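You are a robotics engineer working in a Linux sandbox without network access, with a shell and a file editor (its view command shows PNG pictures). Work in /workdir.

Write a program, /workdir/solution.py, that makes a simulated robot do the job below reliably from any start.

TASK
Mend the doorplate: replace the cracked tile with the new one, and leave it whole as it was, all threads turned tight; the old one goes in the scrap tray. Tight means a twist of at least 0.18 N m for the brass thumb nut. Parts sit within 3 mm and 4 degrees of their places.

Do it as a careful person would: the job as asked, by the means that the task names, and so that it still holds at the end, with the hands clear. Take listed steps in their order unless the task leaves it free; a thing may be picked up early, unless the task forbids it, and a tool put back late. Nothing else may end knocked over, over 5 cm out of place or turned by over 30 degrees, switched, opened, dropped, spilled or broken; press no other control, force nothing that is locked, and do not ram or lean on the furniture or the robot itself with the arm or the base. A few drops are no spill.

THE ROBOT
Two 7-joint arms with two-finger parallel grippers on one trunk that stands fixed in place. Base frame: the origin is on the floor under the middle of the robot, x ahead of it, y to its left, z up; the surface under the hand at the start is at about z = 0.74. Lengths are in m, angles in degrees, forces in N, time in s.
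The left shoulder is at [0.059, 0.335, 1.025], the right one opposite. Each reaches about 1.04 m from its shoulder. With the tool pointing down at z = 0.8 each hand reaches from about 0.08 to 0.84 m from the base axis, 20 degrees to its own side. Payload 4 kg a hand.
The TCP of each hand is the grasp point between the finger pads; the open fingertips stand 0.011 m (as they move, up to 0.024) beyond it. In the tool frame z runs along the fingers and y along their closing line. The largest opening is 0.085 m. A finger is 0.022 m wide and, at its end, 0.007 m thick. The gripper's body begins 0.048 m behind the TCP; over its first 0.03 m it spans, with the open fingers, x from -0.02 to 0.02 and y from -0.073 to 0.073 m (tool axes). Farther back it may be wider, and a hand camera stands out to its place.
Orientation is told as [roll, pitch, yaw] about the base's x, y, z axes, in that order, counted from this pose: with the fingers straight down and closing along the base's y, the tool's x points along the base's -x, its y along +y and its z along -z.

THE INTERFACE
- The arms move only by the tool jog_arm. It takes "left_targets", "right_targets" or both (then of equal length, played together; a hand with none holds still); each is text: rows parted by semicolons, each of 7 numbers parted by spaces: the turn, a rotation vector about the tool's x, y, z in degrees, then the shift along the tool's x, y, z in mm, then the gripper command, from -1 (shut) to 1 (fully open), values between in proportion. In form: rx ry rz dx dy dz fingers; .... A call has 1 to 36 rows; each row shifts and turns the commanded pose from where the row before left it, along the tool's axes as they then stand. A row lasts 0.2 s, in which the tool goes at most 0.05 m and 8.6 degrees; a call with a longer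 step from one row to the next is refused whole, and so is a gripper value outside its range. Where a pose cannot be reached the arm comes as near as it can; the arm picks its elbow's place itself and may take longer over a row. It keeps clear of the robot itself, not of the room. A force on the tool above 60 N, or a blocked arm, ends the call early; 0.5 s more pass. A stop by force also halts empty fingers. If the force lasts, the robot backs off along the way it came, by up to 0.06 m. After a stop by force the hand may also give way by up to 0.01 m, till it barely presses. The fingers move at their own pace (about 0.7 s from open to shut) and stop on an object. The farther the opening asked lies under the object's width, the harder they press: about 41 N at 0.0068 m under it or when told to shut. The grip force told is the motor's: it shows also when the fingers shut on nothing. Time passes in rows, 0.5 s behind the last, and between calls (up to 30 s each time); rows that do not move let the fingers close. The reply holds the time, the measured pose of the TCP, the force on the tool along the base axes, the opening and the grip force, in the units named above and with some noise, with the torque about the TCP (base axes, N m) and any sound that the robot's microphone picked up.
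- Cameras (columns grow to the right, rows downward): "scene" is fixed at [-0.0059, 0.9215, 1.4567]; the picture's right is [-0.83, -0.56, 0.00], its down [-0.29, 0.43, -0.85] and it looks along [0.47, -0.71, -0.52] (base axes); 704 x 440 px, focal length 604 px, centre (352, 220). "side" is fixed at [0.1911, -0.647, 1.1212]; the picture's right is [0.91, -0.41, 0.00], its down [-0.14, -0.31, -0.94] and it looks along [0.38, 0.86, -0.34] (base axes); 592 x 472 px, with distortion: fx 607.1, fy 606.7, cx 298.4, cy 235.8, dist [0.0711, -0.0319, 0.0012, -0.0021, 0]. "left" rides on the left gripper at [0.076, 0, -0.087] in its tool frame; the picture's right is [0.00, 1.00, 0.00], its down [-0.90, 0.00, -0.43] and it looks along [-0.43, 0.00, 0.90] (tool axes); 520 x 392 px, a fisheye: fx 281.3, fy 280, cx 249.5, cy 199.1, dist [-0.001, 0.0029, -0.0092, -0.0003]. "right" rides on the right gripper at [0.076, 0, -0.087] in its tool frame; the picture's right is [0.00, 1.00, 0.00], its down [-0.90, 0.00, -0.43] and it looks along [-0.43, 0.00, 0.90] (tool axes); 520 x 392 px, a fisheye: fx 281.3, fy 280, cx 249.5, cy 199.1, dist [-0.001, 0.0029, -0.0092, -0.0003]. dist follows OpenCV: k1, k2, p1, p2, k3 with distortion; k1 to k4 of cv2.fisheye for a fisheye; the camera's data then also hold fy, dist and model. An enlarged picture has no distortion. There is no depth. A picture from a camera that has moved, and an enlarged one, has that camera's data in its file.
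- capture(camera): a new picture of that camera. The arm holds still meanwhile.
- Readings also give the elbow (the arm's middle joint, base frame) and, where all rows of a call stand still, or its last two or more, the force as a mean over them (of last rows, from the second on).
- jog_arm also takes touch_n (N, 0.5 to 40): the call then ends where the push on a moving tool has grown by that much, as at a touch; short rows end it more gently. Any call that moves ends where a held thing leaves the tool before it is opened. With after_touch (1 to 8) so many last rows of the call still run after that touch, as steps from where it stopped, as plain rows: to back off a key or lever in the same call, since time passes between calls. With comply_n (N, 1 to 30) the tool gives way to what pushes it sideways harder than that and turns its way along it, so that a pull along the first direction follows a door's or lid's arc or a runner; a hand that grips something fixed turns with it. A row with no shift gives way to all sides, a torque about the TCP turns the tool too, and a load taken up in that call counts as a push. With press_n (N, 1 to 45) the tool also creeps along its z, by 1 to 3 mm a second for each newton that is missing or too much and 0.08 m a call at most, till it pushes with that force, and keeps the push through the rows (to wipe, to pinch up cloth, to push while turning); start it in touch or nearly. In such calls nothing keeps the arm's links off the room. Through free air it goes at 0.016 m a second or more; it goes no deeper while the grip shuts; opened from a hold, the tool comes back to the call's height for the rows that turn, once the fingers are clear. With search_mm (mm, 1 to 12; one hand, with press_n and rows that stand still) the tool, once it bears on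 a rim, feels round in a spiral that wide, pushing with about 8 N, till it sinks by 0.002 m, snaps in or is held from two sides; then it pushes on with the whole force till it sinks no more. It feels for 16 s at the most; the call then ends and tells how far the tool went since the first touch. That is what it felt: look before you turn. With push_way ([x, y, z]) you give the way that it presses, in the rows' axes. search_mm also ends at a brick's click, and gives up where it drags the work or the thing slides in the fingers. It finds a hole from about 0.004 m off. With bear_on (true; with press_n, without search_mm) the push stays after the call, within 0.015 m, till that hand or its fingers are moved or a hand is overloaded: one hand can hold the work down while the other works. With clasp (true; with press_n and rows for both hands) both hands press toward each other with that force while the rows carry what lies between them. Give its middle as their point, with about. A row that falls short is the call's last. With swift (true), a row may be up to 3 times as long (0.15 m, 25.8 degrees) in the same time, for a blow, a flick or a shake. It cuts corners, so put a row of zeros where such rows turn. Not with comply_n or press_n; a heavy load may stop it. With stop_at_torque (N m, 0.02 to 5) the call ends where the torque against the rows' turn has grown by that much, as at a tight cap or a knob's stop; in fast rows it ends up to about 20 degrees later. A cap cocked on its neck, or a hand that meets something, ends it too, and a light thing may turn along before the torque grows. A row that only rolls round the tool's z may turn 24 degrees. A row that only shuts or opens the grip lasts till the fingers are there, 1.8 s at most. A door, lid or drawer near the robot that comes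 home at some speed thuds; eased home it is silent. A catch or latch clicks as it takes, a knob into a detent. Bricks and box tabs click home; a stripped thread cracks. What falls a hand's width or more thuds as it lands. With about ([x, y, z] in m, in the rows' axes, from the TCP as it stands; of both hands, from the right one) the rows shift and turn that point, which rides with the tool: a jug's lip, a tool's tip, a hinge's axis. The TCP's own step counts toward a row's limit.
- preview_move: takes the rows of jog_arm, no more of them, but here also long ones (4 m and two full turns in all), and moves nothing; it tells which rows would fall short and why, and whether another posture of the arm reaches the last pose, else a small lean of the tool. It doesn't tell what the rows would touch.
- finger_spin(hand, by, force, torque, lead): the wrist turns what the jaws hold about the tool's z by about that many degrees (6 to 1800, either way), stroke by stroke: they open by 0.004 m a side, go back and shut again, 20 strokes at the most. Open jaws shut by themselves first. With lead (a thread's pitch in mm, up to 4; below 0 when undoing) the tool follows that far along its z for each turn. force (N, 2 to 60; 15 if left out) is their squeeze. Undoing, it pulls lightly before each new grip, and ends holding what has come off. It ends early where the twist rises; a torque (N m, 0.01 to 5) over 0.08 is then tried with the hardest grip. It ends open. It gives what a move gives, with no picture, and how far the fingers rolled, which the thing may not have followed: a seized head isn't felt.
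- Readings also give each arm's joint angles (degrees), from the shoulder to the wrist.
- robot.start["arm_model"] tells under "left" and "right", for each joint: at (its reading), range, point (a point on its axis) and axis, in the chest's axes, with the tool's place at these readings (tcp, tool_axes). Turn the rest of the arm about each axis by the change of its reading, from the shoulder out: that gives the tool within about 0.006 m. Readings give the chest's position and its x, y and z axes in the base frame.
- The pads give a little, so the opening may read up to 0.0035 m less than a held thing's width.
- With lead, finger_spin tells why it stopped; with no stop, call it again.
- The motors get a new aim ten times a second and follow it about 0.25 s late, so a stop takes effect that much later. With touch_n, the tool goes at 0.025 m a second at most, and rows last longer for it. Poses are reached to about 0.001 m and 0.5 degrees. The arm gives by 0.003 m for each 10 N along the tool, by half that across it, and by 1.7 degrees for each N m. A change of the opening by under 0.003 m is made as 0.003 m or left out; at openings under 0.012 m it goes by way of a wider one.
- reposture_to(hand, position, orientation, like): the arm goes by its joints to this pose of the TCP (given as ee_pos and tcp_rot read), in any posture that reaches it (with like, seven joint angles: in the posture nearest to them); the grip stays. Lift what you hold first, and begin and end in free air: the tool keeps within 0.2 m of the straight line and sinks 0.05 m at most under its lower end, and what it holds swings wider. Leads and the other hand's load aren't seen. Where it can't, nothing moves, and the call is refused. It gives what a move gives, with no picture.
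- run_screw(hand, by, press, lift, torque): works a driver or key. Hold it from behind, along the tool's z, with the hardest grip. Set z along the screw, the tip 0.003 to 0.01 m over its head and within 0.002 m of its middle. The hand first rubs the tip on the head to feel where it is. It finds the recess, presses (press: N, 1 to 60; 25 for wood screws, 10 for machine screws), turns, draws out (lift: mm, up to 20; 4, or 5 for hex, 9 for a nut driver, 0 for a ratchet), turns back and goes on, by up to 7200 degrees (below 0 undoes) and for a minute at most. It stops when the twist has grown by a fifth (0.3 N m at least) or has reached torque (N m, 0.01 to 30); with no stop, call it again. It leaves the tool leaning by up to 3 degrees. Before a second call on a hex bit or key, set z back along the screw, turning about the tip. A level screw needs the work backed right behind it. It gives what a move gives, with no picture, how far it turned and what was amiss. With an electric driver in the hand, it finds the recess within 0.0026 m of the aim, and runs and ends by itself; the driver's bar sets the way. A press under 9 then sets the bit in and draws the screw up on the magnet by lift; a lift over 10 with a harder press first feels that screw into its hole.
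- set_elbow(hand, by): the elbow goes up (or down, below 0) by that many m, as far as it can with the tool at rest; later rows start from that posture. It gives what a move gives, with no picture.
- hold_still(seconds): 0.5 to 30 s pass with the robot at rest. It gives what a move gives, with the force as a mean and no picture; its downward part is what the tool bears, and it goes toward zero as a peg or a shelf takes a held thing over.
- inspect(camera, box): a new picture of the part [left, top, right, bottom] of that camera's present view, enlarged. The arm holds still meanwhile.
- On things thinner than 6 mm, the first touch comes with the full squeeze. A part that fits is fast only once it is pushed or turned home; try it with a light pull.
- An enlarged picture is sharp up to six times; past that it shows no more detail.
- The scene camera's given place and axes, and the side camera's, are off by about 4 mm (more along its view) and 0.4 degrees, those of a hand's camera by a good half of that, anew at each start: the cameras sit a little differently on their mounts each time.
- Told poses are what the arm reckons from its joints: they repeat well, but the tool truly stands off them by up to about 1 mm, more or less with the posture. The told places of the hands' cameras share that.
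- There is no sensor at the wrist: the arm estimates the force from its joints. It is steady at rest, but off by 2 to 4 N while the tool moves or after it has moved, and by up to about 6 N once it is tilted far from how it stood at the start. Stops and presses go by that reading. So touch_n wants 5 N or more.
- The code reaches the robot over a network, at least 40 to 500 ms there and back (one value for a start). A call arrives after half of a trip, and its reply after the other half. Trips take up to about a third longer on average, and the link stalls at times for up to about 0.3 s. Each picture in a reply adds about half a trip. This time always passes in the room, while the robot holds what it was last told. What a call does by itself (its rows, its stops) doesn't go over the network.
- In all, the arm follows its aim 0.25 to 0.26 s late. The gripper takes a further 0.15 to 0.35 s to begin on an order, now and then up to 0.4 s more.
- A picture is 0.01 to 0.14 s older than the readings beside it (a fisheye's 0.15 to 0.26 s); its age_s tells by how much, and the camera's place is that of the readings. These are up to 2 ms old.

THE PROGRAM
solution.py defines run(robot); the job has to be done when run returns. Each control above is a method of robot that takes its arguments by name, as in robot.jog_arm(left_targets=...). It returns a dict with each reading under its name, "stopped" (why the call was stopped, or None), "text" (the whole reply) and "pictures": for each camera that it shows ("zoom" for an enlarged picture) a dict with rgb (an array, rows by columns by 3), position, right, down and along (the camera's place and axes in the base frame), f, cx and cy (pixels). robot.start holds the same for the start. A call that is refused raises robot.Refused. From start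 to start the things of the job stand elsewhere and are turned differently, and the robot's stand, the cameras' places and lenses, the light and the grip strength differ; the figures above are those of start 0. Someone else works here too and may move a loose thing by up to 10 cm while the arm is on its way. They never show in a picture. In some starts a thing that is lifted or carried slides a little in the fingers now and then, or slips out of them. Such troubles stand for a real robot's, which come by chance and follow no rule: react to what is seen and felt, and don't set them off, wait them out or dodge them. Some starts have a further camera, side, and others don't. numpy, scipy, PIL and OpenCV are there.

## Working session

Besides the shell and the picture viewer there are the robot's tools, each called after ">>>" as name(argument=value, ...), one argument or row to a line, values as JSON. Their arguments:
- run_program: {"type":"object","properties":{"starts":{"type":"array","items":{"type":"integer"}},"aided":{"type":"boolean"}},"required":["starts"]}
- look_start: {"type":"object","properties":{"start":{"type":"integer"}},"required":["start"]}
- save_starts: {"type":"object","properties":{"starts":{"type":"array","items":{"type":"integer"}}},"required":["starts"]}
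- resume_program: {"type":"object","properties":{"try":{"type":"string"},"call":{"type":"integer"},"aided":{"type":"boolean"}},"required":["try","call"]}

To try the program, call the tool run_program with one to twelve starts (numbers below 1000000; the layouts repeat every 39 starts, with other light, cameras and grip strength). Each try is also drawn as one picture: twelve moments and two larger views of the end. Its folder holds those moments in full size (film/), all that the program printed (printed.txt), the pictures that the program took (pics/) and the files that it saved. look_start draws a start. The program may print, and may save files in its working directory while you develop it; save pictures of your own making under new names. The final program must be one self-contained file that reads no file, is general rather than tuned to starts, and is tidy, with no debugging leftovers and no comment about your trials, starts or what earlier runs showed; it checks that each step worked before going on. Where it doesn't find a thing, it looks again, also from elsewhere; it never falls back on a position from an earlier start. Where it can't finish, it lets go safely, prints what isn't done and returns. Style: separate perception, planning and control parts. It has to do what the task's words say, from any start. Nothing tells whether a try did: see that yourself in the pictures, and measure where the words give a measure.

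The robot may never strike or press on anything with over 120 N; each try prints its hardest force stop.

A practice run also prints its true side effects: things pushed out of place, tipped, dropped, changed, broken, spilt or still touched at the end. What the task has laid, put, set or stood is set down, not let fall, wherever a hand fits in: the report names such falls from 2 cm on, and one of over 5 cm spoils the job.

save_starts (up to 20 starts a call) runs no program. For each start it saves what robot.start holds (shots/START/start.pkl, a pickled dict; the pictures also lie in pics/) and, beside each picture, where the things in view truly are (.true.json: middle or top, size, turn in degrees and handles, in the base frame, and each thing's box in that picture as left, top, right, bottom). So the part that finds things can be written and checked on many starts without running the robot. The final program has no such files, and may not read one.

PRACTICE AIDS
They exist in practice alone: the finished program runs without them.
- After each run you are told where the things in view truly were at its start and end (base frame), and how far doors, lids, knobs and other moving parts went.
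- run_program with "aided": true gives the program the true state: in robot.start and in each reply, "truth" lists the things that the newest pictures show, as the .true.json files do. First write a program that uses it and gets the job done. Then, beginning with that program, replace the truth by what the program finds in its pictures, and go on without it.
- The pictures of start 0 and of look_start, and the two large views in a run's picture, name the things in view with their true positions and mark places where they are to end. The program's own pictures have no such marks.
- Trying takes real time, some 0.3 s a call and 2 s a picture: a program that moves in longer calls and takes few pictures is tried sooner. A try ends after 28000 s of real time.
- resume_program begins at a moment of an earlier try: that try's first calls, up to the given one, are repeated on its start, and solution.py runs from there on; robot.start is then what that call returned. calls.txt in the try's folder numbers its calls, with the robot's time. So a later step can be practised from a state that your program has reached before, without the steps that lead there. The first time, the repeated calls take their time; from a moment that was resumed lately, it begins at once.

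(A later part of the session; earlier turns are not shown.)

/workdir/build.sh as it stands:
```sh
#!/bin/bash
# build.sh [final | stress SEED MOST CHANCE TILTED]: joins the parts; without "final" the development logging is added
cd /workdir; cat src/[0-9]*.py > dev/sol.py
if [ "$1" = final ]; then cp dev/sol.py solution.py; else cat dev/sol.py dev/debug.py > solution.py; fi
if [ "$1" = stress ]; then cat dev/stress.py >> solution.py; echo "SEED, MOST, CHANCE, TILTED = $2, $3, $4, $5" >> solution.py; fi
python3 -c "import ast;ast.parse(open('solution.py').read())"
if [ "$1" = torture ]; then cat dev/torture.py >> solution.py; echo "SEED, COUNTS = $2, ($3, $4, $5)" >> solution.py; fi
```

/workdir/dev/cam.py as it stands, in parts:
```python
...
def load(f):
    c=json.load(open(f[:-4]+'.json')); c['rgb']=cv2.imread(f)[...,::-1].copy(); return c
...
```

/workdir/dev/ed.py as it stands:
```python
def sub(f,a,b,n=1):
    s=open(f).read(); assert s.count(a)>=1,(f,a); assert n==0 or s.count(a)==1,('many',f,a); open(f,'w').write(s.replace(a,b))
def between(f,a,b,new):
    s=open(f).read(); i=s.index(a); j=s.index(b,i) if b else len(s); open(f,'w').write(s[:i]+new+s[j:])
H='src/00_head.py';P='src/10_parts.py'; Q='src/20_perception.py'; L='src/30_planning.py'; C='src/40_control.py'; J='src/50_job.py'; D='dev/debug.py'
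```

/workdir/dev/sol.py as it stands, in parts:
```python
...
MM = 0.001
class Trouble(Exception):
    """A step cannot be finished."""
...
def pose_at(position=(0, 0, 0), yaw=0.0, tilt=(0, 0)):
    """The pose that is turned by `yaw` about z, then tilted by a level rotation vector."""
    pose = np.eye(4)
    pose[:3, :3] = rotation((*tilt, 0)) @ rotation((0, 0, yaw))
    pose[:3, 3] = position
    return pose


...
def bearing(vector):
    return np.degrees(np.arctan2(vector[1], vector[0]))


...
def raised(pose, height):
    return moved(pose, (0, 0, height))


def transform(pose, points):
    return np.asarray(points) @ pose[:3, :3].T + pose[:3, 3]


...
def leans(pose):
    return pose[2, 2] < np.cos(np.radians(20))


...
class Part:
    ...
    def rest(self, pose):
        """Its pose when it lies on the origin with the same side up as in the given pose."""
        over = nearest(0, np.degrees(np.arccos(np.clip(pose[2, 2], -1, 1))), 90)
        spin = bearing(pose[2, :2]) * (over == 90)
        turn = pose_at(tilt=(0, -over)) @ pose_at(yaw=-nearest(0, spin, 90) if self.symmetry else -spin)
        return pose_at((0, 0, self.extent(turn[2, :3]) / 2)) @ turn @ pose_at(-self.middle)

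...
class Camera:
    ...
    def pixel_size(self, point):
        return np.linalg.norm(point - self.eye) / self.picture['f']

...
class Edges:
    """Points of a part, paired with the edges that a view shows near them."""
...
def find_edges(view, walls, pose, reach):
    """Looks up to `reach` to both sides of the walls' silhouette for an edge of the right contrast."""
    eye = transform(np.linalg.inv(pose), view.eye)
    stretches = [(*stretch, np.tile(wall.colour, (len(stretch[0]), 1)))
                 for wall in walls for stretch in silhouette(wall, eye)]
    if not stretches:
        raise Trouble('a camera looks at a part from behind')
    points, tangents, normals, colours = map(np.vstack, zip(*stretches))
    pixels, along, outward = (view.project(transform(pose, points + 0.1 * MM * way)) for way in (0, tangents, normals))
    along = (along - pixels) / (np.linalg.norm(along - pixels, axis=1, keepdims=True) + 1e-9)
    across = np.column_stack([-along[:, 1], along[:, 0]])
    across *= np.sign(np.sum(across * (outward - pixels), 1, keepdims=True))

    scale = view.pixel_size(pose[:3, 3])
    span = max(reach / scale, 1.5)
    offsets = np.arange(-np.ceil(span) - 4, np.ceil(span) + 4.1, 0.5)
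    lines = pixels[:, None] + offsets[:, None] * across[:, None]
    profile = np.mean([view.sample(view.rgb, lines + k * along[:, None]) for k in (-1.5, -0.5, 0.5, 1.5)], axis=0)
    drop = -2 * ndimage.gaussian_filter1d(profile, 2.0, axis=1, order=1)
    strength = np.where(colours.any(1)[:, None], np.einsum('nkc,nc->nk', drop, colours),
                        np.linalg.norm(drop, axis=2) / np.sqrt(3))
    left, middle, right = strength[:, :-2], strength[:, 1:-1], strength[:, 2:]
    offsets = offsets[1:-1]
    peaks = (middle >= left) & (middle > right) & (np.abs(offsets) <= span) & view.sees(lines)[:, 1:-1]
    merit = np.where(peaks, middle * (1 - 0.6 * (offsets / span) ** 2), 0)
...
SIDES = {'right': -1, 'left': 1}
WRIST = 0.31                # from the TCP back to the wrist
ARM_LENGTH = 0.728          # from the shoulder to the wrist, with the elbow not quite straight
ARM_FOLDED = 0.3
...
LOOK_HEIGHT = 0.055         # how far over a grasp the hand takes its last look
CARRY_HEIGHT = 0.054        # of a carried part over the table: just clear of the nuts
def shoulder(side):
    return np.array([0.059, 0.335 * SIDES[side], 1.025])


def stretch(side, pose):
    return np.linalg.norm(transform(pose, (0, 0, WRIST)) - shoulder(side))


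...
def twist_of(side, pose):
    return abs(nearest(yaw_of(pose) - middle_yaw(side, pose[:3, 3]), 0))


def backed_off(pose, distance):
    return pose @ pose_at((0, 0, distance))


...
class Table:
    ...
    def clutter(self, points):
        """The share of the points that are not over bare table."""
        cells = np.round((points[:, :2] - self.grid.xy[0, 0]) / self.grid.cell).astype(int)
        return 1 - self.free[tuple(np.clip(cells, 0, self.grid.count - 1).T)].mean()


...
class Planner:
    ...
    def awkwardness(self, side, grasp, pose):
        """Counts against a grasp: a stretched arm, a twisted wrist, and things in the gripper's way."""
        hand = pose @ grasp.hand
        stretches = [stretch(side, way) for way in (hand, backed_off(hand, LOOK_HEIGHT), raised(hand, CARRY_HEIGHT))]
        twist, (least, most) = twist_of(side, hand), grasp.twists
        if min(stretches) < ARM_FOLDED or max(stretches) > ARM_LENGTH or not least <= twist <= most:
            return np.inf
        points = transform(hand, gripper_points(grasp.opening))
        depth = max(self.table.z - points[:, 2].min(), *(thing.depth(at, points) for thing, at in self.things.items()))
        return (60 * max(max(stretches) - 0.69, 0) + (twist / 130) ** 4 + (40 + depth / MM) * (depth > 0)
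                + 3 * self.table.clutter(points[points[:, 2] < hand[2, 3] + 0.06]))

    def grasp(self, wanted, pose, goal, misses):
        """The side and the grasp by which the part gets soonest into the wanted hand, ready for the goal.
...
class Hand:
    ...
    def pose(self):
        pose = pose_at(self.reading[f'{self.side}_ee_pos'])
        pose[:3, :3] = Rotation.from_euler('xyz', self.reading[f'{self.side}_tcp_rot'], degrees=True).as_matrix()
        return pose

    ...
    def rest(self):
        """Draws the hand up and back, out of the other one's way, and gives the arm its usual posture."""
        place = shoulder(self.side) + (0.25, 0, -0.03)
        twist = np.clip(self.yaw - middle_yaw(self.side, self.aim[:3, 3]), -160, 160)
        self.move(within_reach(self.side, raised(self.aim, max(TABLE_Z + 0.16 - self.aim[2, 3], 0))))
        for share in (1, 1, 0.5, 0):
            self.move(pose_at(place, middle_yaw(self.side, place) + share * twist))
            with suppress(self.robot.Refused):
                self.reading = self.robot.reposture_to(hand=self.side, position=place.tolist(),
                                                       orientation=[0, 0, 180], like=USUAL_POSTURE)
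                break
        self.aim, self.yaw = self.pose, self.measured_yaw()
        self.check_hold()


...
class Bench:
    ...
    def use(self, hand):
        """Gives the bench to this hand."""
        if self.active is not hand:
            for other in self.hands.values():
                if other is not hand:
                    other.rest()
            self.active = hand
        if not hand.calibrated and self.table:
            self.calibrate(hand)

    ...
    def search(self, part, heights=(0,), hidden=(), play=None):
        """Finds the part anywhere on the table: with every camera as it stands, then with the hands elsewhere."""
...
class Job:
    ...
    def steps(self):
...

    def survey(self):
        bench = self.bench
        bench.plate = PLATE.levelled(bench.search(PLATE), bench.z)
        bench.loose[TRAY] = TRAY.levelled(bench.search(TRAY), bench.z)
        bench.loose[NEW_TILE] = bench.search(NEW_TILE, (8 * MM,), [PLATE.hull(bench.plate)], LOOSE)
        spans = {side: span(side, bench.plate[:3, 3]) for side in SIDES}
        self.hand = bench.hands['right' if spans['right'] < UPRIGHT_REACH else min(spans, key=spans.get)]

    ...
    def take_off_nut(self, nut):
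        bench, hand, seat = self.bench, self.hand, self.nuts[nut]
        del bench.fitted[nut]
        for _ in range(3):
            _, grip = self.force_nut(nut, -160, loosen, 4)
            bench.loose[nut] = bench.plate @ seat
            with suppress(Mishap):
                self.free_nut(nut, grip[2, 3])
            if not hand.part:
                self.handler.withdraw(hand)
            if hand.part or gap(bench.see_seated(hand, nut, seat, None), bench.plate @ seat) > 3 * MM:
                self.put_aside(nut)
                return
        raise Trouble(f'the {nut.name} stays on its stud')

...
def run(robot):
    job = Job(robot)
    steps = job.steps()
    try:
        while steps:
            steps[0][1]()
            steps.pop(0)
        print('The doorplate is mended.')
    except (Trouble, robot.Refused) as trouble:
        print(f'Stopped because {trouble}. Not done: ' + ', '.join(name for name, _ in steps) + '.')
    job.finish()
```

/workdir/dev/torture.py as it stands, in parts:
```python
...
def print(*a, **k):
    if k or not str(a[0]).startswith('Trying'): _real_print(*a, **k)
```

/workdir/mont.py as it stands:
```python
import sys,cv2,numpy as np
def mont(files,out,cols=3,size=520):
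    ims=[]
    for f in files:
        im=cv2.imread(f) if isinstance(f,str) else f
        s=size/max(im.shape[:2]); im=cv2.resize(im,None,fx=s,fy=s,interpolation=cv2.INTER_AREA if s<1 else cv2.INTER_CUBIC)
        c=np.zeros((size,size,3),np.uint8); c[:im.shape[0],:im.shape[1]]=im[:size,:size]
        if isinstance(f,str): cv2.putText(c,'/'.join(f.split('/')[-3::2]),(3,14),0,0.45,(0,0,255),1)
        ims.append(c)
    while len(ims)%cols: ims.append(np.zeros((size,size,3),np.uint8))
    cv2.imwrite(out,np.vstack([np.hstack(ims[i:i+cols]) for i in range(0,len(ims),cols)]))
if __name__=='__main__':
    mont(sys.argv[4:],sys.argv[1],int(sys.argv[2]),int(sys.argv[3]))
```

```bash
cd /workdir && cat > dev/t30.py <<'EOF'
import re,glob,sys
sys.path.insert(0,'dev')
import numpy as np
from sol import *
rows=[]
for f in sorted(glob.glob('runs/02[0-9]_*/log.txt')):
    lines=[l for l in open(f) if re.search('GRASP|parking|BLOCKED|feel ',l)]
    side='right'
    for i,l in enumerate(lines):
        m=re.search(r'hand \[([^\]]*)\] y(\S+) t\[([^\]]*)\]',l)
        if not m or 'BLOCKED' in l: continue
        s=re.search(r' (left|right) steps',l)
        if s: side=s.group(1)
        p=pose_at(np.array(m.group(1).split(),float)/1000,float(m.group(2)),np.array(m.group(3).split(),float))
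        nxt=lines[i+1] if i+1<len(lines) else ''
        res='ok' if 'feel' in nxt else 'OUT' if 'outside' in nxt else 'STOP' if 'stopped' in nxt else 'REACH' if 'BLOCKED' in nxt else '?'
        if res=='?': continue
        w=transform(backed_off(p,0.055) if 'GRASP' in l else raised(p,0.054),(0,0,WRIST))
        if leans(p) or res!='ok':
            sg=SIDES[side]
            rows.append((res,side,'G' if 'GRASP' in l else 'P',f[5:16],round(p[0,3],2),round(p[1,3]*sg,2),round(w[0],2),round(w[1]*sg,2),round(w[2],2),round(twist_of(side,p))))
for r in sorted(set(rows),key=lambda r:(r[0],r[7])): print(*r)
EOF
python3 dev/t30.py | awk '{print}' | head -150; python3 - <<'EOF'
import pickle
s=pickle.load(open('/workdir/shots/0/start.pkl','rb'))
for j in s['arm_model']['right']['joints'] if 'joints' in s['arm_model']['right'] else [s['arm_model']['right']]: print(j)
EOF
```

```text
OUT right P 026_start0/ 0.4 0.35 0.49 0.5 1.08 57
OUT right G 026_start8/ 0.45 0.28 0.34 0.56 0.97 61
OUT right G 026_start8/ 0.45 0.32 0.3 0.58 0.97 57
OUT right G 026_start8/ 0.45 0.3 0.34 0.58 0.97 63
OUT right G 026_start8/ 0.45 0.33 0.29 0.59 0.97 58
OUT right G 026_start8/ 0.45 0.31 0.35 0.59 0.97 67
OUT right G 026_start8/ 0.44 0.34 0.28 0.6 0.97 60
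REACH right G 026_start16 0.44 -0.08 0.26 -0.32 0.97 100
REACH right G 026_start16 0.43 -0.08 0.26 -0.32 0.97 102
REACH right G 026_start0/ 0.4 -0.18 0.13 -0.31 0.97 81
REACH right G 026_start16 0.44 -0.07 0.27 -0.31 0.97 100
REACH right G 026_start0/ 0.38 -0.18 0.11 -0.3 0.97 83
REACH right G 026_start16 0.46 -0.06 0.29 -0.3 0.97 100
REACH right G 026_start0/ 0.37 -0.18 0.09 -0.3 0.97 83
REACH right G 026_start0/ 0.39 -0.18 0.12 -0.3 0.97 82
REACH right P 026_start11 0.41 -0.14 0.31 -0.29 1.08 70
REACH right G 026_start16 0.46 -0.05 0.29 -0.29 0.97 100
REACH right G 026_start6/ 0.48 -0.07 0.36 -0.28 1.08 45
REACH right G 026_start6/ 0.47 -0.07 0.36 -0.28 1.08 90
REACH left G 026_start11 0.35 -0.27 0.35 -0.27 1.14 70
REACH left G 026_start11 0.35 -0.27 0.35 -0.27 1.14 65
REACH right G 024_start6/ 0.42 -0.27 0.42 -0.27 1.13 23
REACH right G 026_start6/ 0.48 -0.07 0.36 -0.27 1.08 60
REACH right G 026_start6/ 0.48 -0.07 0.36 -0.27 1.08 90
REACH right P 026_start0/ 0.42 -0.13 0.31 -0.27 1.08 79
REACH right G 026_start6/ 0.47 -0.06 0.36 -0.27 1.08 0
REACH right G 026_start6/ 0.48 -0.06 0.36 -0.27 1.08 46
REACH left G 026_start11 0.35 -0.27 0.35 -0.27 1.14 25
REACH right G 026_start0/ 0.35 -0.17 0.07 -0.27 0.97 79
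REACH right G 026_start6/ 0.48 -0.06 0.37 -0.27 1.09 89
REACH left G 026_start11 0.35 -0.27 0.35 -0.27 1.14 20
REACH right G 024_start6/ 0.42 -0.27 0.42 -0.27 1.13 67
REACH right G 026_start6/ 0.45 -0.09 0.28 -0.26 1.05 2
REACH right G 026_start6/ 0.45 -0.09 0.27 -0.26 1.05 43
REACH right G 026_start6/ 0.45 -0.09 0.27 -0.26 1.05 73
REACH right G 026_start6/ 0.44 -0.08 0.27 -0.25 1.05 47
REACH right P 026_start8/ 0.46 -0.13 0.33 -0.25 1.08 86
REACH right G 026_start6/ 0.45 -0.08 0.27 -0.25 1.05 47
REACH right G 026_start6/ 0.45 -0.08 0.27 -0.25 1.05 88
REACH right G 026_start6/ 0.46 -0.08 0.28 -0.25 1.06 46
REACH right G 026_start6/ 0.45 -0.08 0.27 -0.25 1.06 44
REACH right P 026_start0/ 0.43 -0.09 0.36 -0.25 1.08 65
REACH right G 026_start6/ 0.45 -0.08 0.27 -0.25 1.06 89
REACH right G 026_start6/ 0.45 -0.08 0.27 -0.25 1.05 2
REACH right G 026_start6/ 0.45 -0.08 0.27 -0.25 1.05 43
STOP right P 026_start16 0.47 -0.07 0.47 -0.07 1.13 86
STOP right P 026_start23 0.42 0.05 0.42 0.05 1.13 6
ok right G 024_start6/ 0.41 -0.13 0.17 -0.31 0.97 90
ok right G 026_start16 0.46 -0.03 0.26 -0.26 0.97 92
ok right G 026_start0/ 0.48 -0.15 0.2 -0.25 0.99 68
ok right P 026_start16 0.46 -0.07 0.39 -0.23 1.08 69
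ok right P 026_start16 0.46 -0.06 0.39 -0.23 1.08 71
ok right P 026_start3/ 0.48 -0.03 0.45 -0.2 1.08 58
ok right G 026_start8/ 0.47 -0.12 0.18 -0.19 0.97 62
ok right G 026_start6/ 0.43 -0.08 0.2 -0.19 1.03 84
ok right G 026_start0/ 0.44 -0.08 0.16 -0.19 0.97 69
ok left G 024_start19 0.57 -0.07 0.29 -0.19 0.97 61
ok right G 024_start1/ 0.5 -0.03 0.25 -0.19 0.97 72
ok right P 026_start23 0.39 -0.0 0.36 -0.18 1.08 57
ok right P 026_start23 0.39 -0.01 0.36 -0.18 1.08 56
ok right G 026_start15 0.5 0.01 0.25 -0.17 0.95 70
ok right G 026_start6/ 0.43 -0.1 0.14 -0.17 0.97 62
ok left G 026_start0/ 0.45 0.06 0.24 -0.17 0.95 83
ok right G 026_start6/ 0.45 -0.08 0.23 -0.17 1.06 19
ok right G 026_start6/ 0.48 -0.07 0.39 -0.17 1.14 6
ok right G 026_start6/ 0.48 -0.07 0.41 -0.17 1.14 18
ok right G 026_start15 0.47 0.01 0.21 -0.16 0.98 72
ok right P 026_start15 0.48 0.01 0.43 -0.16 1.08 67
ok right G 026_start23 0.47 0.05 0.25 -0.16 0.99 79
ok right P 026_start21 0.47 -0.0 0.38 -0.16 1.08 81
ok right G 026_start6/ 0.39 -0.09 0.1 -0.15 0.97 64
ok right G 026_start0/ 0.43 -0.1 0.13 -0.15 0.97 58
ok right G 024_start1/ 0.59 0.01 0.34 -0.15 0.97 65
ok right G 026_start8/ 0.45 -0.08 0.16 -0.14 0.97 57
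ok right G 026_start15 0.47 0.01 0.21 -0.14 0.97 69
ok right G 026_start15 0.47 -0.01 0.2 -0.14 0.97 66
ok right G 026_start15 0.5 0.01 0.24 -0.14 0.98 65
ok right G 026_start0/ 0.42 -0.12 0.12 -0.14 0.97 56
ok right G 026_start15 0.48 -0.01 0.21 -0.14 0.98 64
ok right P 024_start12 0.44 -0.02 0.31 -0.14 1.08 91
ok right G 026_start0/ 0.41 -0.09 0.12 -0.14 0.97 60
ok right G 026_start16 0.44 -0.09 0.15 -0.13 0.98 56
ok right G 026_start0/ 0.43 -0.08 0.13 -0.12 0.98 57
ok right P 020_start25 0.68 -0.01 0.45 -0.12 1.0 55
ok right G 026_start23 0.4 0.03 0.15 -0.12 0.97 72
ok right P 026_start8/ 0.47 -0.08 0.27 -0.12 1.06 56
ok right G 026_start0/ 0.41 -0.08 0.12 -0.12 0.97 58
ok right G 026_start15 0.48 -0.02 0.19 -0.11 0.98 58
ok right P 026_start0/ 0.39 -0.16 0.56 -0.1 1.08 76
ok right G 026_start15 0.46 -0.01 0.18 -0.1 0.97 59
ok right P 026_start10 0.55 0.08 0.57 -0.09 1.08 56
ok right P 026_start10 0.55 0.09 0.57 -0.09 1.08 56
ok right G 026_start23 0.4 0.03 0.12 -0.07 0.97 61
ok right G 026_start23 0.45 0.04 0.17 -0.07 0.98 58
ok right G 024_start5/ 0.43 0.09 0.18 -0.07 0.97 66
ok right G 024_start5/ 0.46 0.12 0.19 -0.06 0.95 62
ok right G 026_start8/ 0.51 -0.07 0.26 -0.06 1.04 0
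ok right P 026_start0/ 0.45 -0.08 0.63 -0.06 1.08 55
ok right P 024_start5/ 0.35 0.12 0.33 -0.06 1.08 60
ok right G 026_start23 0.39 0.05 0.11 -0.06 0.97 62
ok right P 024_start19 0.51 0.12 0.5 -0.05 1.08 66
ok right P 024_start5/ 0.35 0.12 0.33 -0.05 1.08 62
ok right P 026_start6/ 0.43 -0.09 0.6 -0.05 1.08 61
ok right G 024_start5/ 0.46 0.12 0.21 -0.05 0.99 62
ok right P 026_start6/ 0.43 -0.09 0.61 -0.05 1.08 61
ok right G 026_start23 0.43 0.03 0.14 -0.05 0.97 55
ok right P 024_start19 0.51 0.13 0.5 -0.05 1.08 66
ok left P 026_start11 0.41 0.13 0.35 -0.04 1.08 80
ok right P 026_start0/ 0.45 -0.07 0.62 -0.04 1.08 55
ok right P 024_start38 0.49 0.12 0.41 -0.04 1.08 88
ok right P 026_start0/ 0.45 -0.07 0.62 -0.04 1.08 56
ok right P 026_start0/ 0.45 -0.07 0.63 -0.04 1.08 55
ok right G 026_start23 0.42 0.08 0.15 -0.03 0.97 57
ok right G 024_start9/ 0.46 0.17 0.23 -0.03 0.96 68
ok right G 024_start22 0.43 0.11 0.17 -0.03 0.97 60
ok right G 026_start15 0.56 0.02 0.42 -0.03 1.14 11
ok right G 026_start11 0.37 -0.05 0.14 -0.02 1.05 39
ok right G 026_start11 0.31 0.25 0.16 -0.01 0.97 78
ok right G 023_start2/ 0.47 0.06 0.65 -0.01 1.09 78
ok right G 024_start1/ 0.92 0.13 0.64 -0.0 0.95 38
ok right G 026_start6/ 0.47 -0.05 0.22 -0.0 1.07 29
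ok right P 024_start6/ 0.44 -0.11 0.58 0.0 1.08 87
ok right G 020_start1/ 0.92 0.13 0.64 -0.0 0.95 38
ok left P 024_start19 0.53 -0.13 0.63 0.01 1.08 97
ok left G 024_start38 0.49 -0.07 0.35 0.01 1.11 12
ok right G 026_start10 0.51 0.06 0.21 0.02 0.98 39
ok right P 026_start6/ 0.42 -0.08 0.57 0.02 1.08 84
ok left G 024_start1/ 0.51 -0.02 0.34 0.02 1.1 66
ok right P 023_start2/ 0.38 0.19 0.3 0.02 1.08 89
ok left G 024_start38 0.49 -0.07 0.41 0.03 1.12 8
ok right G 024_start7/ 0.53 0.06 0.34 0.04 1.1 36
ok right P 026_start15 0.5 -0.0 0.66 0.05 1.08 56
ok right G 020_start27 0.93 0.2 0.65 0.05 0.95 37
ok right G 026_start23 0.49 0.08 0.35 0.05 1.14 2
ok right P 026_start15 0.5 -0.0 0.67 0.05 1.08 55
ok right G 024_start7/ 0.53 0.06 0.34 0.05 1.1 35
ok right G 024_start7/ 0.51 0.06 0.34 0.05 1.1 53
ok right G 026_start0/ 0.39 0.32 0.23 0.06 0.97 62
ok right P 026_start15 0.5 0.0 0.67 0.06 1.08 55
ok right P 026_start8/ 0.44 -0.07 0.54 0.07 1.08 102
ok right G 026_start10 0.53 0.06 0.67 0.08 1.11 43
ok right G 020_start64 0.95 0.23 0.67 0.08 0.95 34
ok right P 026_start15 0.5 0.0 0.66 0.08 1.08 62
ok right P 024_start1/ 0.53 -0.01 0.68 0.08 1.08 70
ok right P 024_start1/ 0.53 -0.01 0.68 0.09 1.08 69
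ok right P 026_start15 0.5 0.01 0.66 0.09 1.08 62
ok right P 026_start16 0.46 -0.05 0.56 0.09 1.08 97
ok right G 020_start25 0.96 0.22 0.69 0.09 0.97 34
ok left G 024_start38 0.48 -0.07 0.35 0.09 1.08 8
ok right G 024_start7/ 0.51 0.05 0.33 0.1 1.09 45
{'at': [-16.01, 29.31, -51.71, 79.91, 22.83, 81.54, 144.64], 'range': [[-175.0, 175.0], [-126.0, 126.0], [-175.0, 175.0], [2.0, 145.0], [-175.0, 175.0], [-117.0, 117.0], [-175.0, 175.0]], 'point': [[0.06, -0.33, -0.1284], [0.0585, -0.3352, 0.0], [0.1557, -0.3697, 0.1835], [0.2516, -0.3931, 0.3694], [0.4167, -0.2688, 0.3414], [0.5021, -0.208, 0.326], [0.5021, -0.2077, 0.1585]], 'axis': [[0.0, 0.0, 1.0], [0.2758, 0.9612, 0.0], [-0.4705, 0.135, -0.872], [-0.487, 0.7844, 0.3842], [-0.8069, -0.5724, 0.1457], [-0.5785, 0.8157, 0.0003], [-0.001, -0.0011, 1.0]], 'slides': [False, False, False, False, False, False, False], 'tcp': [0.5023, -0.2075, 0.0165], 'tool_axes': [[-1.0, 0.0002, -0.001], [0.0002, 1.0, 0.0011], [0.001, 0.0011, -1.0]]}
```

```bash
cd /workdir && ls runs/026_start8 runs/026_start8/film | head -40; grep "BLOCKED" runs/026_start8/log.txt | sed 's/.*one//' | cut -c1-200; grep -h "outside" runs/02*/log.txt | grep BLOCKED | sed 's/.*measured one//' | cut -c1-120; grep -l outside runs/*/log.txt
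```

```text
runs/026_start8:
calls.txt
film
film.png
log.txt
pics
printed.txt
solution.py
tri01.pkl
tri02.pkl
tri03.pkl
tri04.pkl
tri05.pkl
tri06.pkl
tri07.pkl
tri08.pkl
tri09.pkl
tri10.pkl
tri11.pkl
tri12.pkl
tri13.pkl
tri14.pkl
tri15.pkl
tri16.pkl
tri17.pkl
tri18.pkl

runs/026_start8/film:
00_0s.png
01_38s.png
02_73s.png
03_113s.png
04_174s.png
05_247s.png
06_356s.png
07_493s.png
08_683s.png
09_808s.png
10_949s.png
11_1098s.png
 501.6 c285 BLOCKED the right hand cannot reach its goal ('j[ 68  57   1  72  46  64 -23]', '[466.5 125.3 821.1] y-109.6 t[-19.6 -36.9]', 'aim', '[459.9 130.5 821.8] y-44.5 t[-24.5 -25. ]')
 ('j[-57  39 -13 128 -59  46 155]', '[ 407.5 -377.3  846.1] y-124.7 t[ 41.5 -25.3]', 'aim', '[ 407.5 -377.4  846. ] y-124.7 t[ 41.5 -25.3]')
 ('j[-58  39 -48 125  -1  20 110]', '[ 445.1 -339.6  841.2] y-90.5 t[ 24.7 -15. ]', 'aim', '[ 445.1 -339.7  841.3] y-90.5 t[ 24.6 -15. ]')
 ('j[-56  40 -43 126 -15  18  58]', '[ 442.1 -333.6  828.2] y-157.5 t[ 26.6 -15.7]', 'aim', '[ 442.  -333.6  828.1] y-157.5 t[ 26.7 -15.6]')
 ('j[-56  42 -42 120 -17  28 128]', '[ 447.  -326.4  838. ] y-88.8 t[ 32.3 -11.6]', 'aim', '[ 447.  -326.6  838. ] y-88.9 t[ 32.3 -11.6]')
 ('j[-53  40 -42 122 -21  25 130]', '[ 446.5 -312.6  837.7] y-88.3 t[ 31.6 -12.5]', 'aim', '[ 446.4 -312.5  837.6] y-88.3 t[ 31.6 -12.5]')
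 ('j[-53  41 -50 123   1  23 109]', '[ 449.  -295.2  841.1] y-82.9 t[ 27.8 -11.3]', 'aim', '[ 449.  -295.2  841.1] y-82.9 t[ 27.8 -11.3]')
 ('j[-37  45 -25 102  -6  60 -39]', '[ 406.7 -345.7  823.4] y121.8 t[28.7 16.7]', 'aim', '[ 406.3 -345.8  823.1] y121.8 
 ('j[-37  45 -26 102  -6  61 -39]', '[ 407.8 -345.   826.8] y122.1 t[28.7 16.8]', 'aim', '[ 407.5 -345.   826.6] y122.1 
 ('j[ -65   54 -113  124   45   82    8]', '[ 312.3 -328.   950. ] y-107.1 t[5.3 1.3]', 'aim', '[ 312.4 -327.8  950. ] y
 ('j[-57  39 -13 128 -59  46 155]', '[ 407.5 -377.3  846.1] y-124.7 t[ 41.5 -25.3]', 'aim', '[ 407.5 -377.4  846. ] y-12
 ('j[-58  39 -48 125  -1  20 110]', '[ 445.1 -339.6  841.2] y-90.5 t[ 24.7 -15. ]', 'aim', '[ 445.1 -339.7  841.3] y-90.
 ('j[-56  40 -43 126 -15  18  58]', '[ 442.1 -333.6  828.2] y-157.5 t[ 26.6 -15.7]', 'aim', '[ 442.  -333.6  828.1] y-15
 ('j[-56  42 -42 120 -17  28 128]', '[ 447.  -326.4  838. ] y-88.8 t[ 32.3 -11.6]', 'aim', '[ 447.  -326.6  838. ] y-88.
 ('j[-53  40 -42 122 -21  25 130]', '[ 446.5 -312.6  837.7] y-88.3 t[ 31.6 -12.5]', 'aim', '[ 446.4 -312.5  837.6] y-88.
 ('j[-53  41 -50 123   1  23 109]', '[ 449.  -295.2  841.1] y-82.9 t[ 27.8 -11.3]', 'aim', '[ 449.  -295.2  841.1] y-82.
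runs/026_start0/log.txt
runs/026_start11/log.txt
runs/026_start8/log.txt
```

```bash
cd /workdir && python3 mont.py /tmp/m.png 3 600 runs/026_start8/film/00_0s.png runs/026_start0/film/00_0s.png runs/026_start11/film/00_0s.png; python3 - <<'EOF'
import pickle,glob
for n in range(39):
    try: s=pickle.load(open(f'/workdir/shots/{n}/start.pkl','rb'))
    except Exception as e: continue
    p=s['pictures']
    print(n, [round(x,2) for x in p['scene']['position']], [round(x,2) for x in p['side']['position']] if 'side' in p else None, [round(x) for x in s['right_joint angles']], [round(x) for x in s['left_joint angles']], [round(x,2) for x in s['right_elbow']])
EOF
```

```text
0 [np.float64(-0.01), np.float64(0.92), np.float64(1.46)] [np.float64(0.19), np.float64(-0.65), np.float64(1.12)] [-16, 29, -52, 80, 23, 82, 145] [-11, 27, -38, 89, 17, 70, 150] [0.25, -0.39, 1.39]
1 [np.float64(0.72), np.float64(-0.56), np.float64(1.54)] [np.float64(0.52), np.float64(-1.17), np.float64(1.18)] [-35, 38, -78, 89, 37, 83, 135] [5, 23, -36, 82, 13, 80, 139] [0.26, -0.48, 1.36]
2 [np.float64(0.1), np.float64(0.59), np.float64(1.3)] [np.float64(0.01), np.float64(-0.7), np.float64(1.22)] [-10, 17, -45, 84, 12, 84, 144] [-4, 21, -43, 86, 14, 79, 140] [0.18, -0.36, 1.43]
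3 [np.float64(0.88), np.float64(-0.1), np.float64(1.57)] [np.float64(0.06), np.float64(-0.68), np.float64(1.2)] [-24, 34, -60, 89, 30, 74, 140] [5, 33, -31, 77, 17, 75, 144] [0.27, -0.43, 1.38]
4 [np.float64(0.16), np.float64(-0.63), np.float64(1.39)] [np.float64(0.11), np.float64(0.55), np.float64(1.16)] [-18, 15, -50, 90, 12, 81, 147] [8, 23, -33, 80, 12, 81, 139] [0.16, -0.37, 1.43]
5 [np.float64(-0.09), np.float64(-0.84), np.float64(1.6)] [np.float64(0.0), np.float64(0.92), np.float64(1.22)] [28, 27, 51, 92, -21, 72, -153] [-1, 18, -36, 84, 10, 82, 145] [0.23, -0.25, 1.4]
6 [np.float64(-0.13), np.float64(1.22), np.float64(1.76)] [np.float64(0.22), np.float64(0.77), np.float64(1.16)] [-14, 17, -48, 87, 13, 81, 145] [-6, 32, -41, 83, 22, 73, 143] [0.17, -0.36, 1.43]
7 [np.float64(0.8), np.float64(0.39), np.float64(1.59)] [np.float64(0.08), np.float64(0.63), np.float64(1.11)] [-30, 34, -68, 89, 32, 79, 139] [-8, 23, -34, 80, 13, 80, 154] [0.25, -0.45, 1.38]
8 [np.float64(0.03), np.float64(0.89), np.float64(1.48)] [np.float64(-0.13), np.float64(-0.81), np.float64(1.23)] [2, 33, -33, 79, 18, 73, 143] [35, 31, 59, 79, -27, 85, -157] [0.29, -0.33, 1.38]
9 [np.float64(-0.01), np.float64(0.46), np.float64(1.49)] [np.float64(0.2), np.float64(-0.76), np.float64(1.23)] [-6, 33, -44, 81, 23, 75, 141] [-34, 26, -66, 84, 24, 85, 149] [0.28, -0.36, 1.38]
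10 [np.float64(0.38), np.float64(0.94), np.float64(1.49)] [np.float64(-0.12), np.float64(-0.64), np.float64(1.19)] [38, 35, 77, 93, -34, 80, -137] [39, 19, -7, 86, 2, 76, 134] [0.26, -0.19, 1.37]
11 [np.float64(0.8), np.float64(0.33), np.float64(1.56)] [np.float64(0.06), np.float64(0.63), np.float64(1.23)] [-26, 27, -54, 93, 23, 72, 149] [13, 21, -26, 77, 9, 84, 142] [0.22, -0.42, 1.4]
12 [np.float64(0.7), np.float64(-0.53), np.float64(1.48)] [np.float64(0.11), np.float64(0.74), np.float64(1.21)] [-9, 33, -46, 83, 24, 74, 141] [-18, 22, -39, 89, 14, 74, 156] [0.28, -0.37, 1.38]
13 [np.float64(-0.07), np.float64(-0.56), np.float64(1.79)] [np.float64(-0.14), np.float64(0.89), np.float64(1.24)] [-43, 38, -85, 91, 38, 86, 136] [3, 28, -27, 78, 13, 77, 150] [0.24, -0.51, 1.36]
14 [np.float64(0.81), np.float64(0.42), np.float64(1.49)] [np.float64(0.07), np.float64(0.62), np.float64(1.04)] [-16, 32, -50, 88, 25, 72, 143] [-8, 32, -48, 75, 23, 83, 142] [0.27, -0.4, 1.39]
15 [np.float64(0.24), np.float64(0.56), np.float64(1.33)] [np.float64(-0.34), np.float64(1.2), np.float64(1.18)] [-26, 31, -62, 86, 28, 79, 142] [6, 19, -31, 82, 10, 82, 143] [0.25, -0.43, 1.39]
16 [np.float64(0.08), np.float64(0.84), np.float64(1.55)] [np.float64(0.06), np.float64(-0.62), np.float64(1.19)] [3, 22, -37, 81, 13, 82, 140] [-10, 32, -47, 82, 24, 76, 142] [0.21, -0.33, 1.42]
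17 [np.float64(0.83), np.float64(-0.42), np.float64(1.49)] [np.float64(0.24), np.float64(0.79), np.float64(1.21)] [-5, 32, -42, 78, 22, 78, 142] [134, -45, 80, 91, 45, 97, 128] [0.28, -0.36, 1.38]
18 [np.float64(0.42), np.float64(-0.64), np.float64(1.46)] [np.float64(0.05), np.float64(0.87), np.float64(1.21)] [122, -41, 79, 96, 40, 92, 135] [5, 32, -29, 78, 16, 74, 145] [0.21, -0.55, 1.35]
19 [np.float64(0.42), np.float64(-0.6), np.float64(1.54)] [np.float64(0.31), np.float64(0.63), np.float64(1.17)] [-37, 33, -71, 93, 32, 78, 141] [7, 34, -31, 74, 18, 76, 142] [0.23, -0.47, 1.38]
20 [np.float64(0.44), np.float64(-0.6), np.float64(1.54)] [np.float64(0.14), np.float64(0.54), np.float64(1.14)] [-40, 38, -83, 91, 38, 85, 135] [8, 33, -29, 71, 16, 79, 144] [0.25, -0.5, 1.36]
21 [np.float64(0.81), np.float64(-0.39), np.float64(1.54)] [np.float64(0.01), np.float64(-0.73), np.float64(1.18)] [-29, 29, -65, 82, 26, 85, 145] [5, 35, -33, 77, 19, 74, 142] [0.23, -0.43, 1.4]
22 [np.float64(0.17), np.float64(0.94), np.float64(1.53)] [np.float64(-0.0), np.float64(-0.59), np.float64(1.18)] [-19, 30, -56, 80, 24, 83, 144] [-2, 18, -37, 86, 11, 79, 144] [0.25, -0.4, 1.39]
23 [np.float64(0.1), np.float64(-0.66), np.float64(1.47)] [np.float64(0.3), np.float64(0.6), np.float64(1.18)] [27, 30, 60, 85, -26, 80, -146] [22, 38, -22, 52, 13, 92, 142] [0.26, -0.24, 1.39]
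24 [np.float64(0.87), np.float64(-0.73), np.float64(1.3)] [np.float64(-0.03), np.float64(0.22), np.float64(1.21)] [-38, 33, -78, 86, 32, 87, 141] [2, 22, -39, 82, 14, 81, 139] [0.23, -0.48, 1.38]
25 [np.float64(0.93), np.float64(-0.71), np.float64(1.44)] [np.float64(-0.09), np.float64(0.17), np.float64(1.14)] [-34, 37, -74, 92, 36, 79, 136] [5, 22, -36, 81, 13, 80, 139] [0.26, -0.48, 1.36]
26 [np.float64(0.78), np.float64(-0.43), np.float64(1.58)] [np.float64(0.14), np.float64(-0.68), np.float64(1.12)] [-8, 32, -46, 78, 23, 79, 142] [-30, 41, -75, 91, 40, 79, 131] [0.28, -0.37, 1.38]
27 [np.float64(0.73), np.float64(-0.63), np.float64(1.53)] [np.float64(-0.03), np.float64(0.3), np.float64(1.23)] [-32, 30, -70, 81, 29, 88, 143] [-2, 14, -33, 85, 8, 83, 149] [0.23, -0.45, 1.39]
28 [np.float64(0.75), np.float64(-0.5), np.float64(1.53)] [np.float64(0.21), np.float64(0.63), np.float64(1.22)] [-22, 33, -62, 82, 29, 82, 140] [-14, 30, -49, 83, 23, 77, 144] [0.27, -0.42, 1.38]
29 [np.float64(0.66), np.float64(0.92), np.float64(1.58)] [np.float64(-0.02), np.float64(0.65), np.float64(1.08)] [-3, 31, -41, 75, 20, 80, 144] [-39, 28, -69, 90, 27, 80, 147] [0.28, -0.35, 1.39]
30 [np.float64(0.85), np.float64(-0.68), np.float64(1.44)] [np.float64(-0.14), np.float64(0.12), np.float64(1.12)] [-27, 30, -64, 83, 27, 84, 143] [-8, 30, -42, 80, 20, 77, 145] [0.24, -0.43, 1.39]
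31 [np.float64(0.26), np.float64(0.48), np.float64(1.36)] [np.float64(0.03), np.float64(-0.8), np.float64(1.18)] [17, 27, 55, 85, -22, 79, -141] [21, 37, -21, 52, 12, 93, 143] [0.25, -0.28, 1.4]
32 [np.float64(0.69), np.float64(0.43), np.float64(1.52)] [np.float64(-0.14), np.float64(0.88), np.float64(1.15)] [-38, 34, -78, 85, 33, 88, 140] [17, 22, -22, 76, 8, 84, 141] [0.23, -0.48, 1.38]
33 [np.float64(0.85), np.float64(-0.37), np.float64(1.52)] [np.float64(0.16), np.float64(0.7), np.float64(1.17)] [-13, 32, -51, 82, 25, 78, 141] [-33, 27, -60, 94, 24, 74, 149] [0.27, -0.39, 1.38]
34 [np.float64(0.87), np.float64(0.31), np.float64(1.51)] [np.float64(0.11), np.float64(0.62), np.float64(1.04)] [-21, 28, -55, 83, 23, 80, 146] [13, 22, -27, 79, 10, 81, 140] [0.24, -0.41, 1.4]
35 [np.float64(0.32), np.float64(0.57), np.float64(1.4)] [np.float64(0.07), np.float64(-0.7), np.float64(1.14)] [-31, 22, -72, 88, 21, 86, 138] [-4, 29, -39, 77, 18, 80, 146] [0.18, -0.41, 1.42]
36 [np.float64(0.82), np.float64(0.41), np.float64(1.43)] [np.float64(0.05), np.float64(-0.7), np.float64(1.15)] [-43, 38, -86, 91, 38, 86, 136] [-4, 32, -42, 78, 21, 78, 142] [0.24, -0.51, 1.36]
37 [np.float64(0.18), np.float64(0.62), np.float64(1.46)] [np.float64(-0.12), np.float64(1.43), np.float64(1.48)] [0, 21, -41, 82, 14, 82, 140] [14, 26, 33, 80, -14, 78, -161] [0.21, -0.34, 1.42]
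38 [np.float64(0.33), np.float64(0.6), np.float64(1.43)] [np.float64(0.12), np.float64(-0.65), np.float64(1.18)] [-6, 34, -45, 82, 24, 74, 140] [-19, 24, -47, 80, 17, 83, 152] [0.29, -0.36, 1.37]
```

View /tmp/m.png

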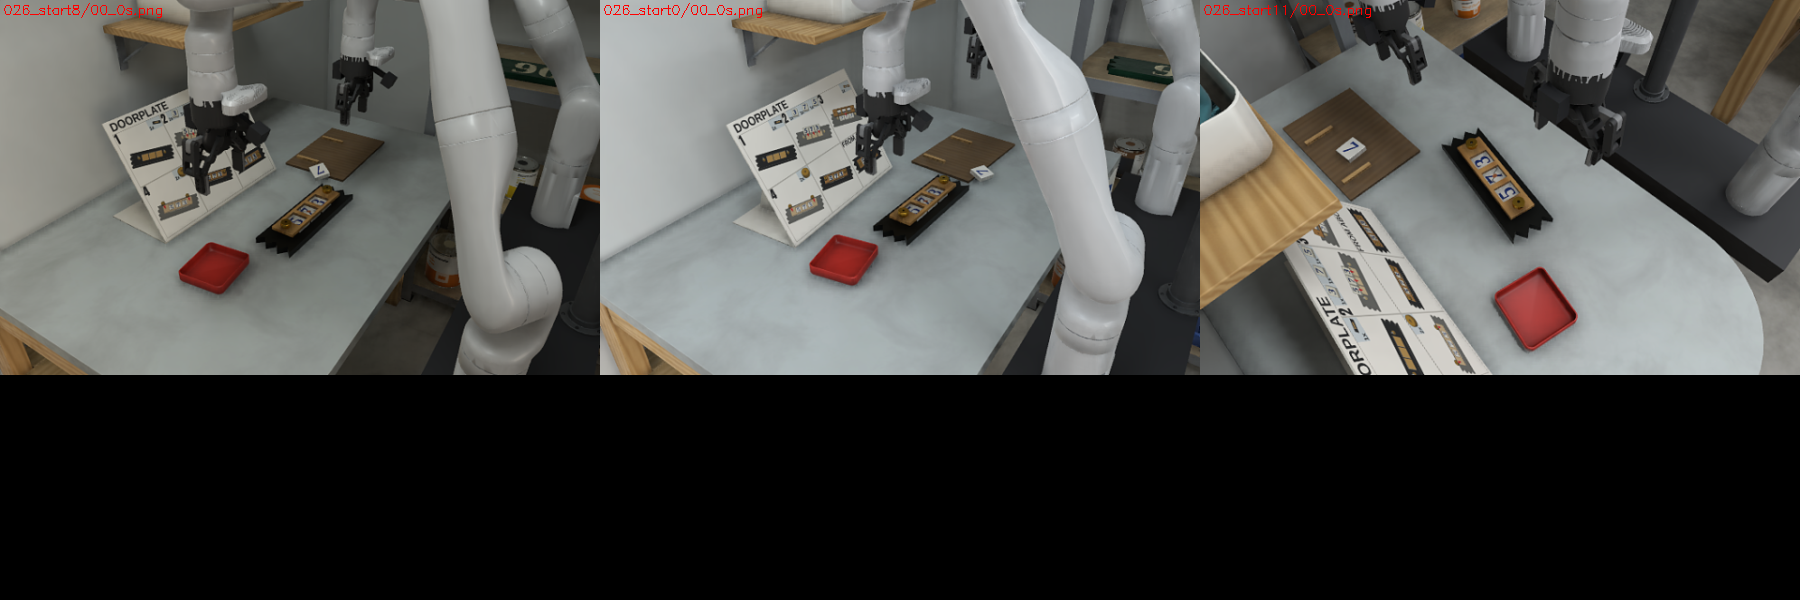

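```bash
cd /workdir && cp -r src src_026 && cat > /tmp/e.py <<'EOF'
import sys; sys.path.insert(0,'dev')
from ed import *
sub(Q,'''    if not stretches:
        raise Trouble('a camera looks at a part from behind')
''','''    scale = view.pixel_size(pose[:3, 3])
    if not stretches:
        return Edges(np.empty((0, 3)), *np.empty((3, 0, 2)), *np.empty((2, 0)), scale)
''')
sub(Q,'''    scale = view.pixel_size(pose[:3, 3])
    span = max(reach / scale, 1.5)
''','''    span = max(reach / scale, 1.5)
''')
sub(L,'''def stretch(side, pose):
    return np.linalg.norm(transform(pose, (0, 0, WRIST)) - shoulder(side))
''','''def resting_place(side):
    return shoulder(side) + (0.25, 0, -0.03)


def wrist(pose):
    return transform(pose, (0, 0, WRIST))


def stretch(side, pose):
    return np.linalg.norm(wrist(pose) - shoulder(side))


def reaches(side, pose):
    """Whether the arm gets the hand there, clear of the trunk and of the other arm at rest."""
    x, y, _ = wrist(pose) * (1, -SIDES[side], 1)
    ahead, across, _ = resting_place('left')
    return ARM_FOLDED < stretch(side, pose) < ARM_LENGTH and x > 0.1 and np.hypot(max(x - ahead, 0), y - across) > 0.15


def swing(side, pose):
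    """How far the arm points outward, where no camera tells what stands beside the robot."""
    return max(SIDES[side] * bearing(wrist(pose) - shoulder(side)), 0)
''')
between(L,'''        """Counts against a grasp:''','''        points = transform(hand, gripper_points''','''        """Counts against a grasp: an arm stretched or swung out, a twisted wrist, and things in the gripper's way."""
        hand = pose @ grasp.hand
        ways = hand, backed_off(hand, LOOK_HEIGHT), raised(hand, CARRY_HEIGHT)
        twist, (least, most) = twist_of(side, hand), grasp.twists
        if not (least <= twist <= most and all(reaches(side, way) for way in ways)):
            return np.inf
''')
sub(L,'''        return (60 * max(max(stretches) - 0.69, 0) + (twist / 130) ** 4 + (40 + depth / MM) * (depth > 0)
                + 3 * self.table.clutter(points[points[:, 2] < hand[2, 3] + 0.06]))
''','''        return (60 * max(max(stretch(side, way) for way in ways) - 0.69, 0) + (swing(side, hand) / 10) ** 4
                + (twist / 130) ** 4 + (40 + depth / MM) * (depth > 0)
                + 3 * self.table.clutter(points[points[:, 2] < hand[2, 3] + 0.06]))
''')
sub(C,'place = shoulder(self.side) + (0.25, 0, -0.03)','place = resting_place(self.side)')
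sub(J,'''                if other is not hand:
                    other.rest()''','''                if other is not hand or self.active is None:
                    other.rest()''')
sub(J,'''    def survey(self):
''','''    def perform(self, step):
        """Does a step; if the arm is held up on its way, once more from the arm's usual posture."""
        try:
            step()
        except Blocked as trouble:
            print(f'Trying again, because {trouble}.')
            for hand in self.bench.hands.values():
                hand.rest()
            step()

    def survey(self):
''')
sub(J,'            steps[0][1]()\n','            job.perform(steps[0][1])\n')
sub(J,'        del bench.fitted[nut]\n','        bench.fitted.pop(nut, None)\n')
EOF
python3 /tmp/e.py && ./build.sh torture 1 4 4 4 && awk 'length>120' src/*.py; sed -n 1,60p dev/t13.py
```

```text
import sys,time; sys.path.insert(0,'/workdir/dev')
from sol import *
np.set_printoptions(precision=1,suppress=True,linewidth=200)
def _d(p): return '%s y%.1f t%s' % (p[:3, 3] * 1000, yaw_of(p), tilt_of(p))
plate=pose_at((.55,-.05,.74),-80)
T=Table.__new__(Table); T.grid=Grid(plate[:2,3],.42,3*MM); T.z=.74; T.free=(T.grid.xy[...,0]>.3)&(T.grid.xy[...,0]<.95)&(abs(T.grid.xy[...,1])<.45)
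things={PLATE:plate,**{replace(STUD):plate@STUD.seat_at(x) for x in STUDS_X},**{replace(OTHER_TILE):plate@OLD_TILE.seat_at(x) for x in POCKETS_X}}
def chain(part,pose):
    pl=Planner(part,T,things); print('==',part.name,_d(pose))
    for _ in range(5):
        t=time.time(); side,g=pl.grasp('right',pose,None,[]); h=pose@g.hand
        print('  %.1fs'%(time.time()-t),side,'steps',g.steps,'eff %.1f awk %.1f tw %.0f w%.0f'%(g.effort,pl.awkwardness(side,g,pose),twist_of(side,h),g.width*1e3),_d(h))
        if not g.steps and side=='right': break
        t=time.time(); pose=pl.parking(side,g,h,'right'); print('     park %.1fs'%(time.time()-t),'mid',transform(pose,part.middle)*1e3,'up',pose[:3,2],'hand',_d(pose@g.hand),'awk %.1f'%pl.awkwardness(side,g,pose),'tw %.0f'%twist_of(side,pose@g.hand))
def lying(part,xy,yaw,tilt): return part.levelled(pose_at((*xy,.74),yaw)@pose_at(tilt=tilt),.74)
chain(NUT,lying(NUT,(.42,0),0,(0,0)))
chain(NUT,lying(NUT,(.487,-.06),0,(0,0)))
for y in (0,45,90,180,270): chain(NUT,lying(NUT,(.42,0),y,(0,90)))
chain(NUT,lying(NUT,(.42,0),0,(0,180)))
chain(NEW_TILE,lying(NEW_TILE,(.42,0),20,(0,180)))
chain(NEW_TILE,lying(NEW_TILE,(.93,-.1),20,(0,0)))
chain(NEW_TILE,lying(NEW_TILE,(.5,.45),20,(0,0)))
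chain(NEW_TILE,lying(NEW_TILE,(.476,-.06),-80,(0,0)))
chain(FRAME,lying(FRAME,(.468,-.06),-80,(0,0)))
```

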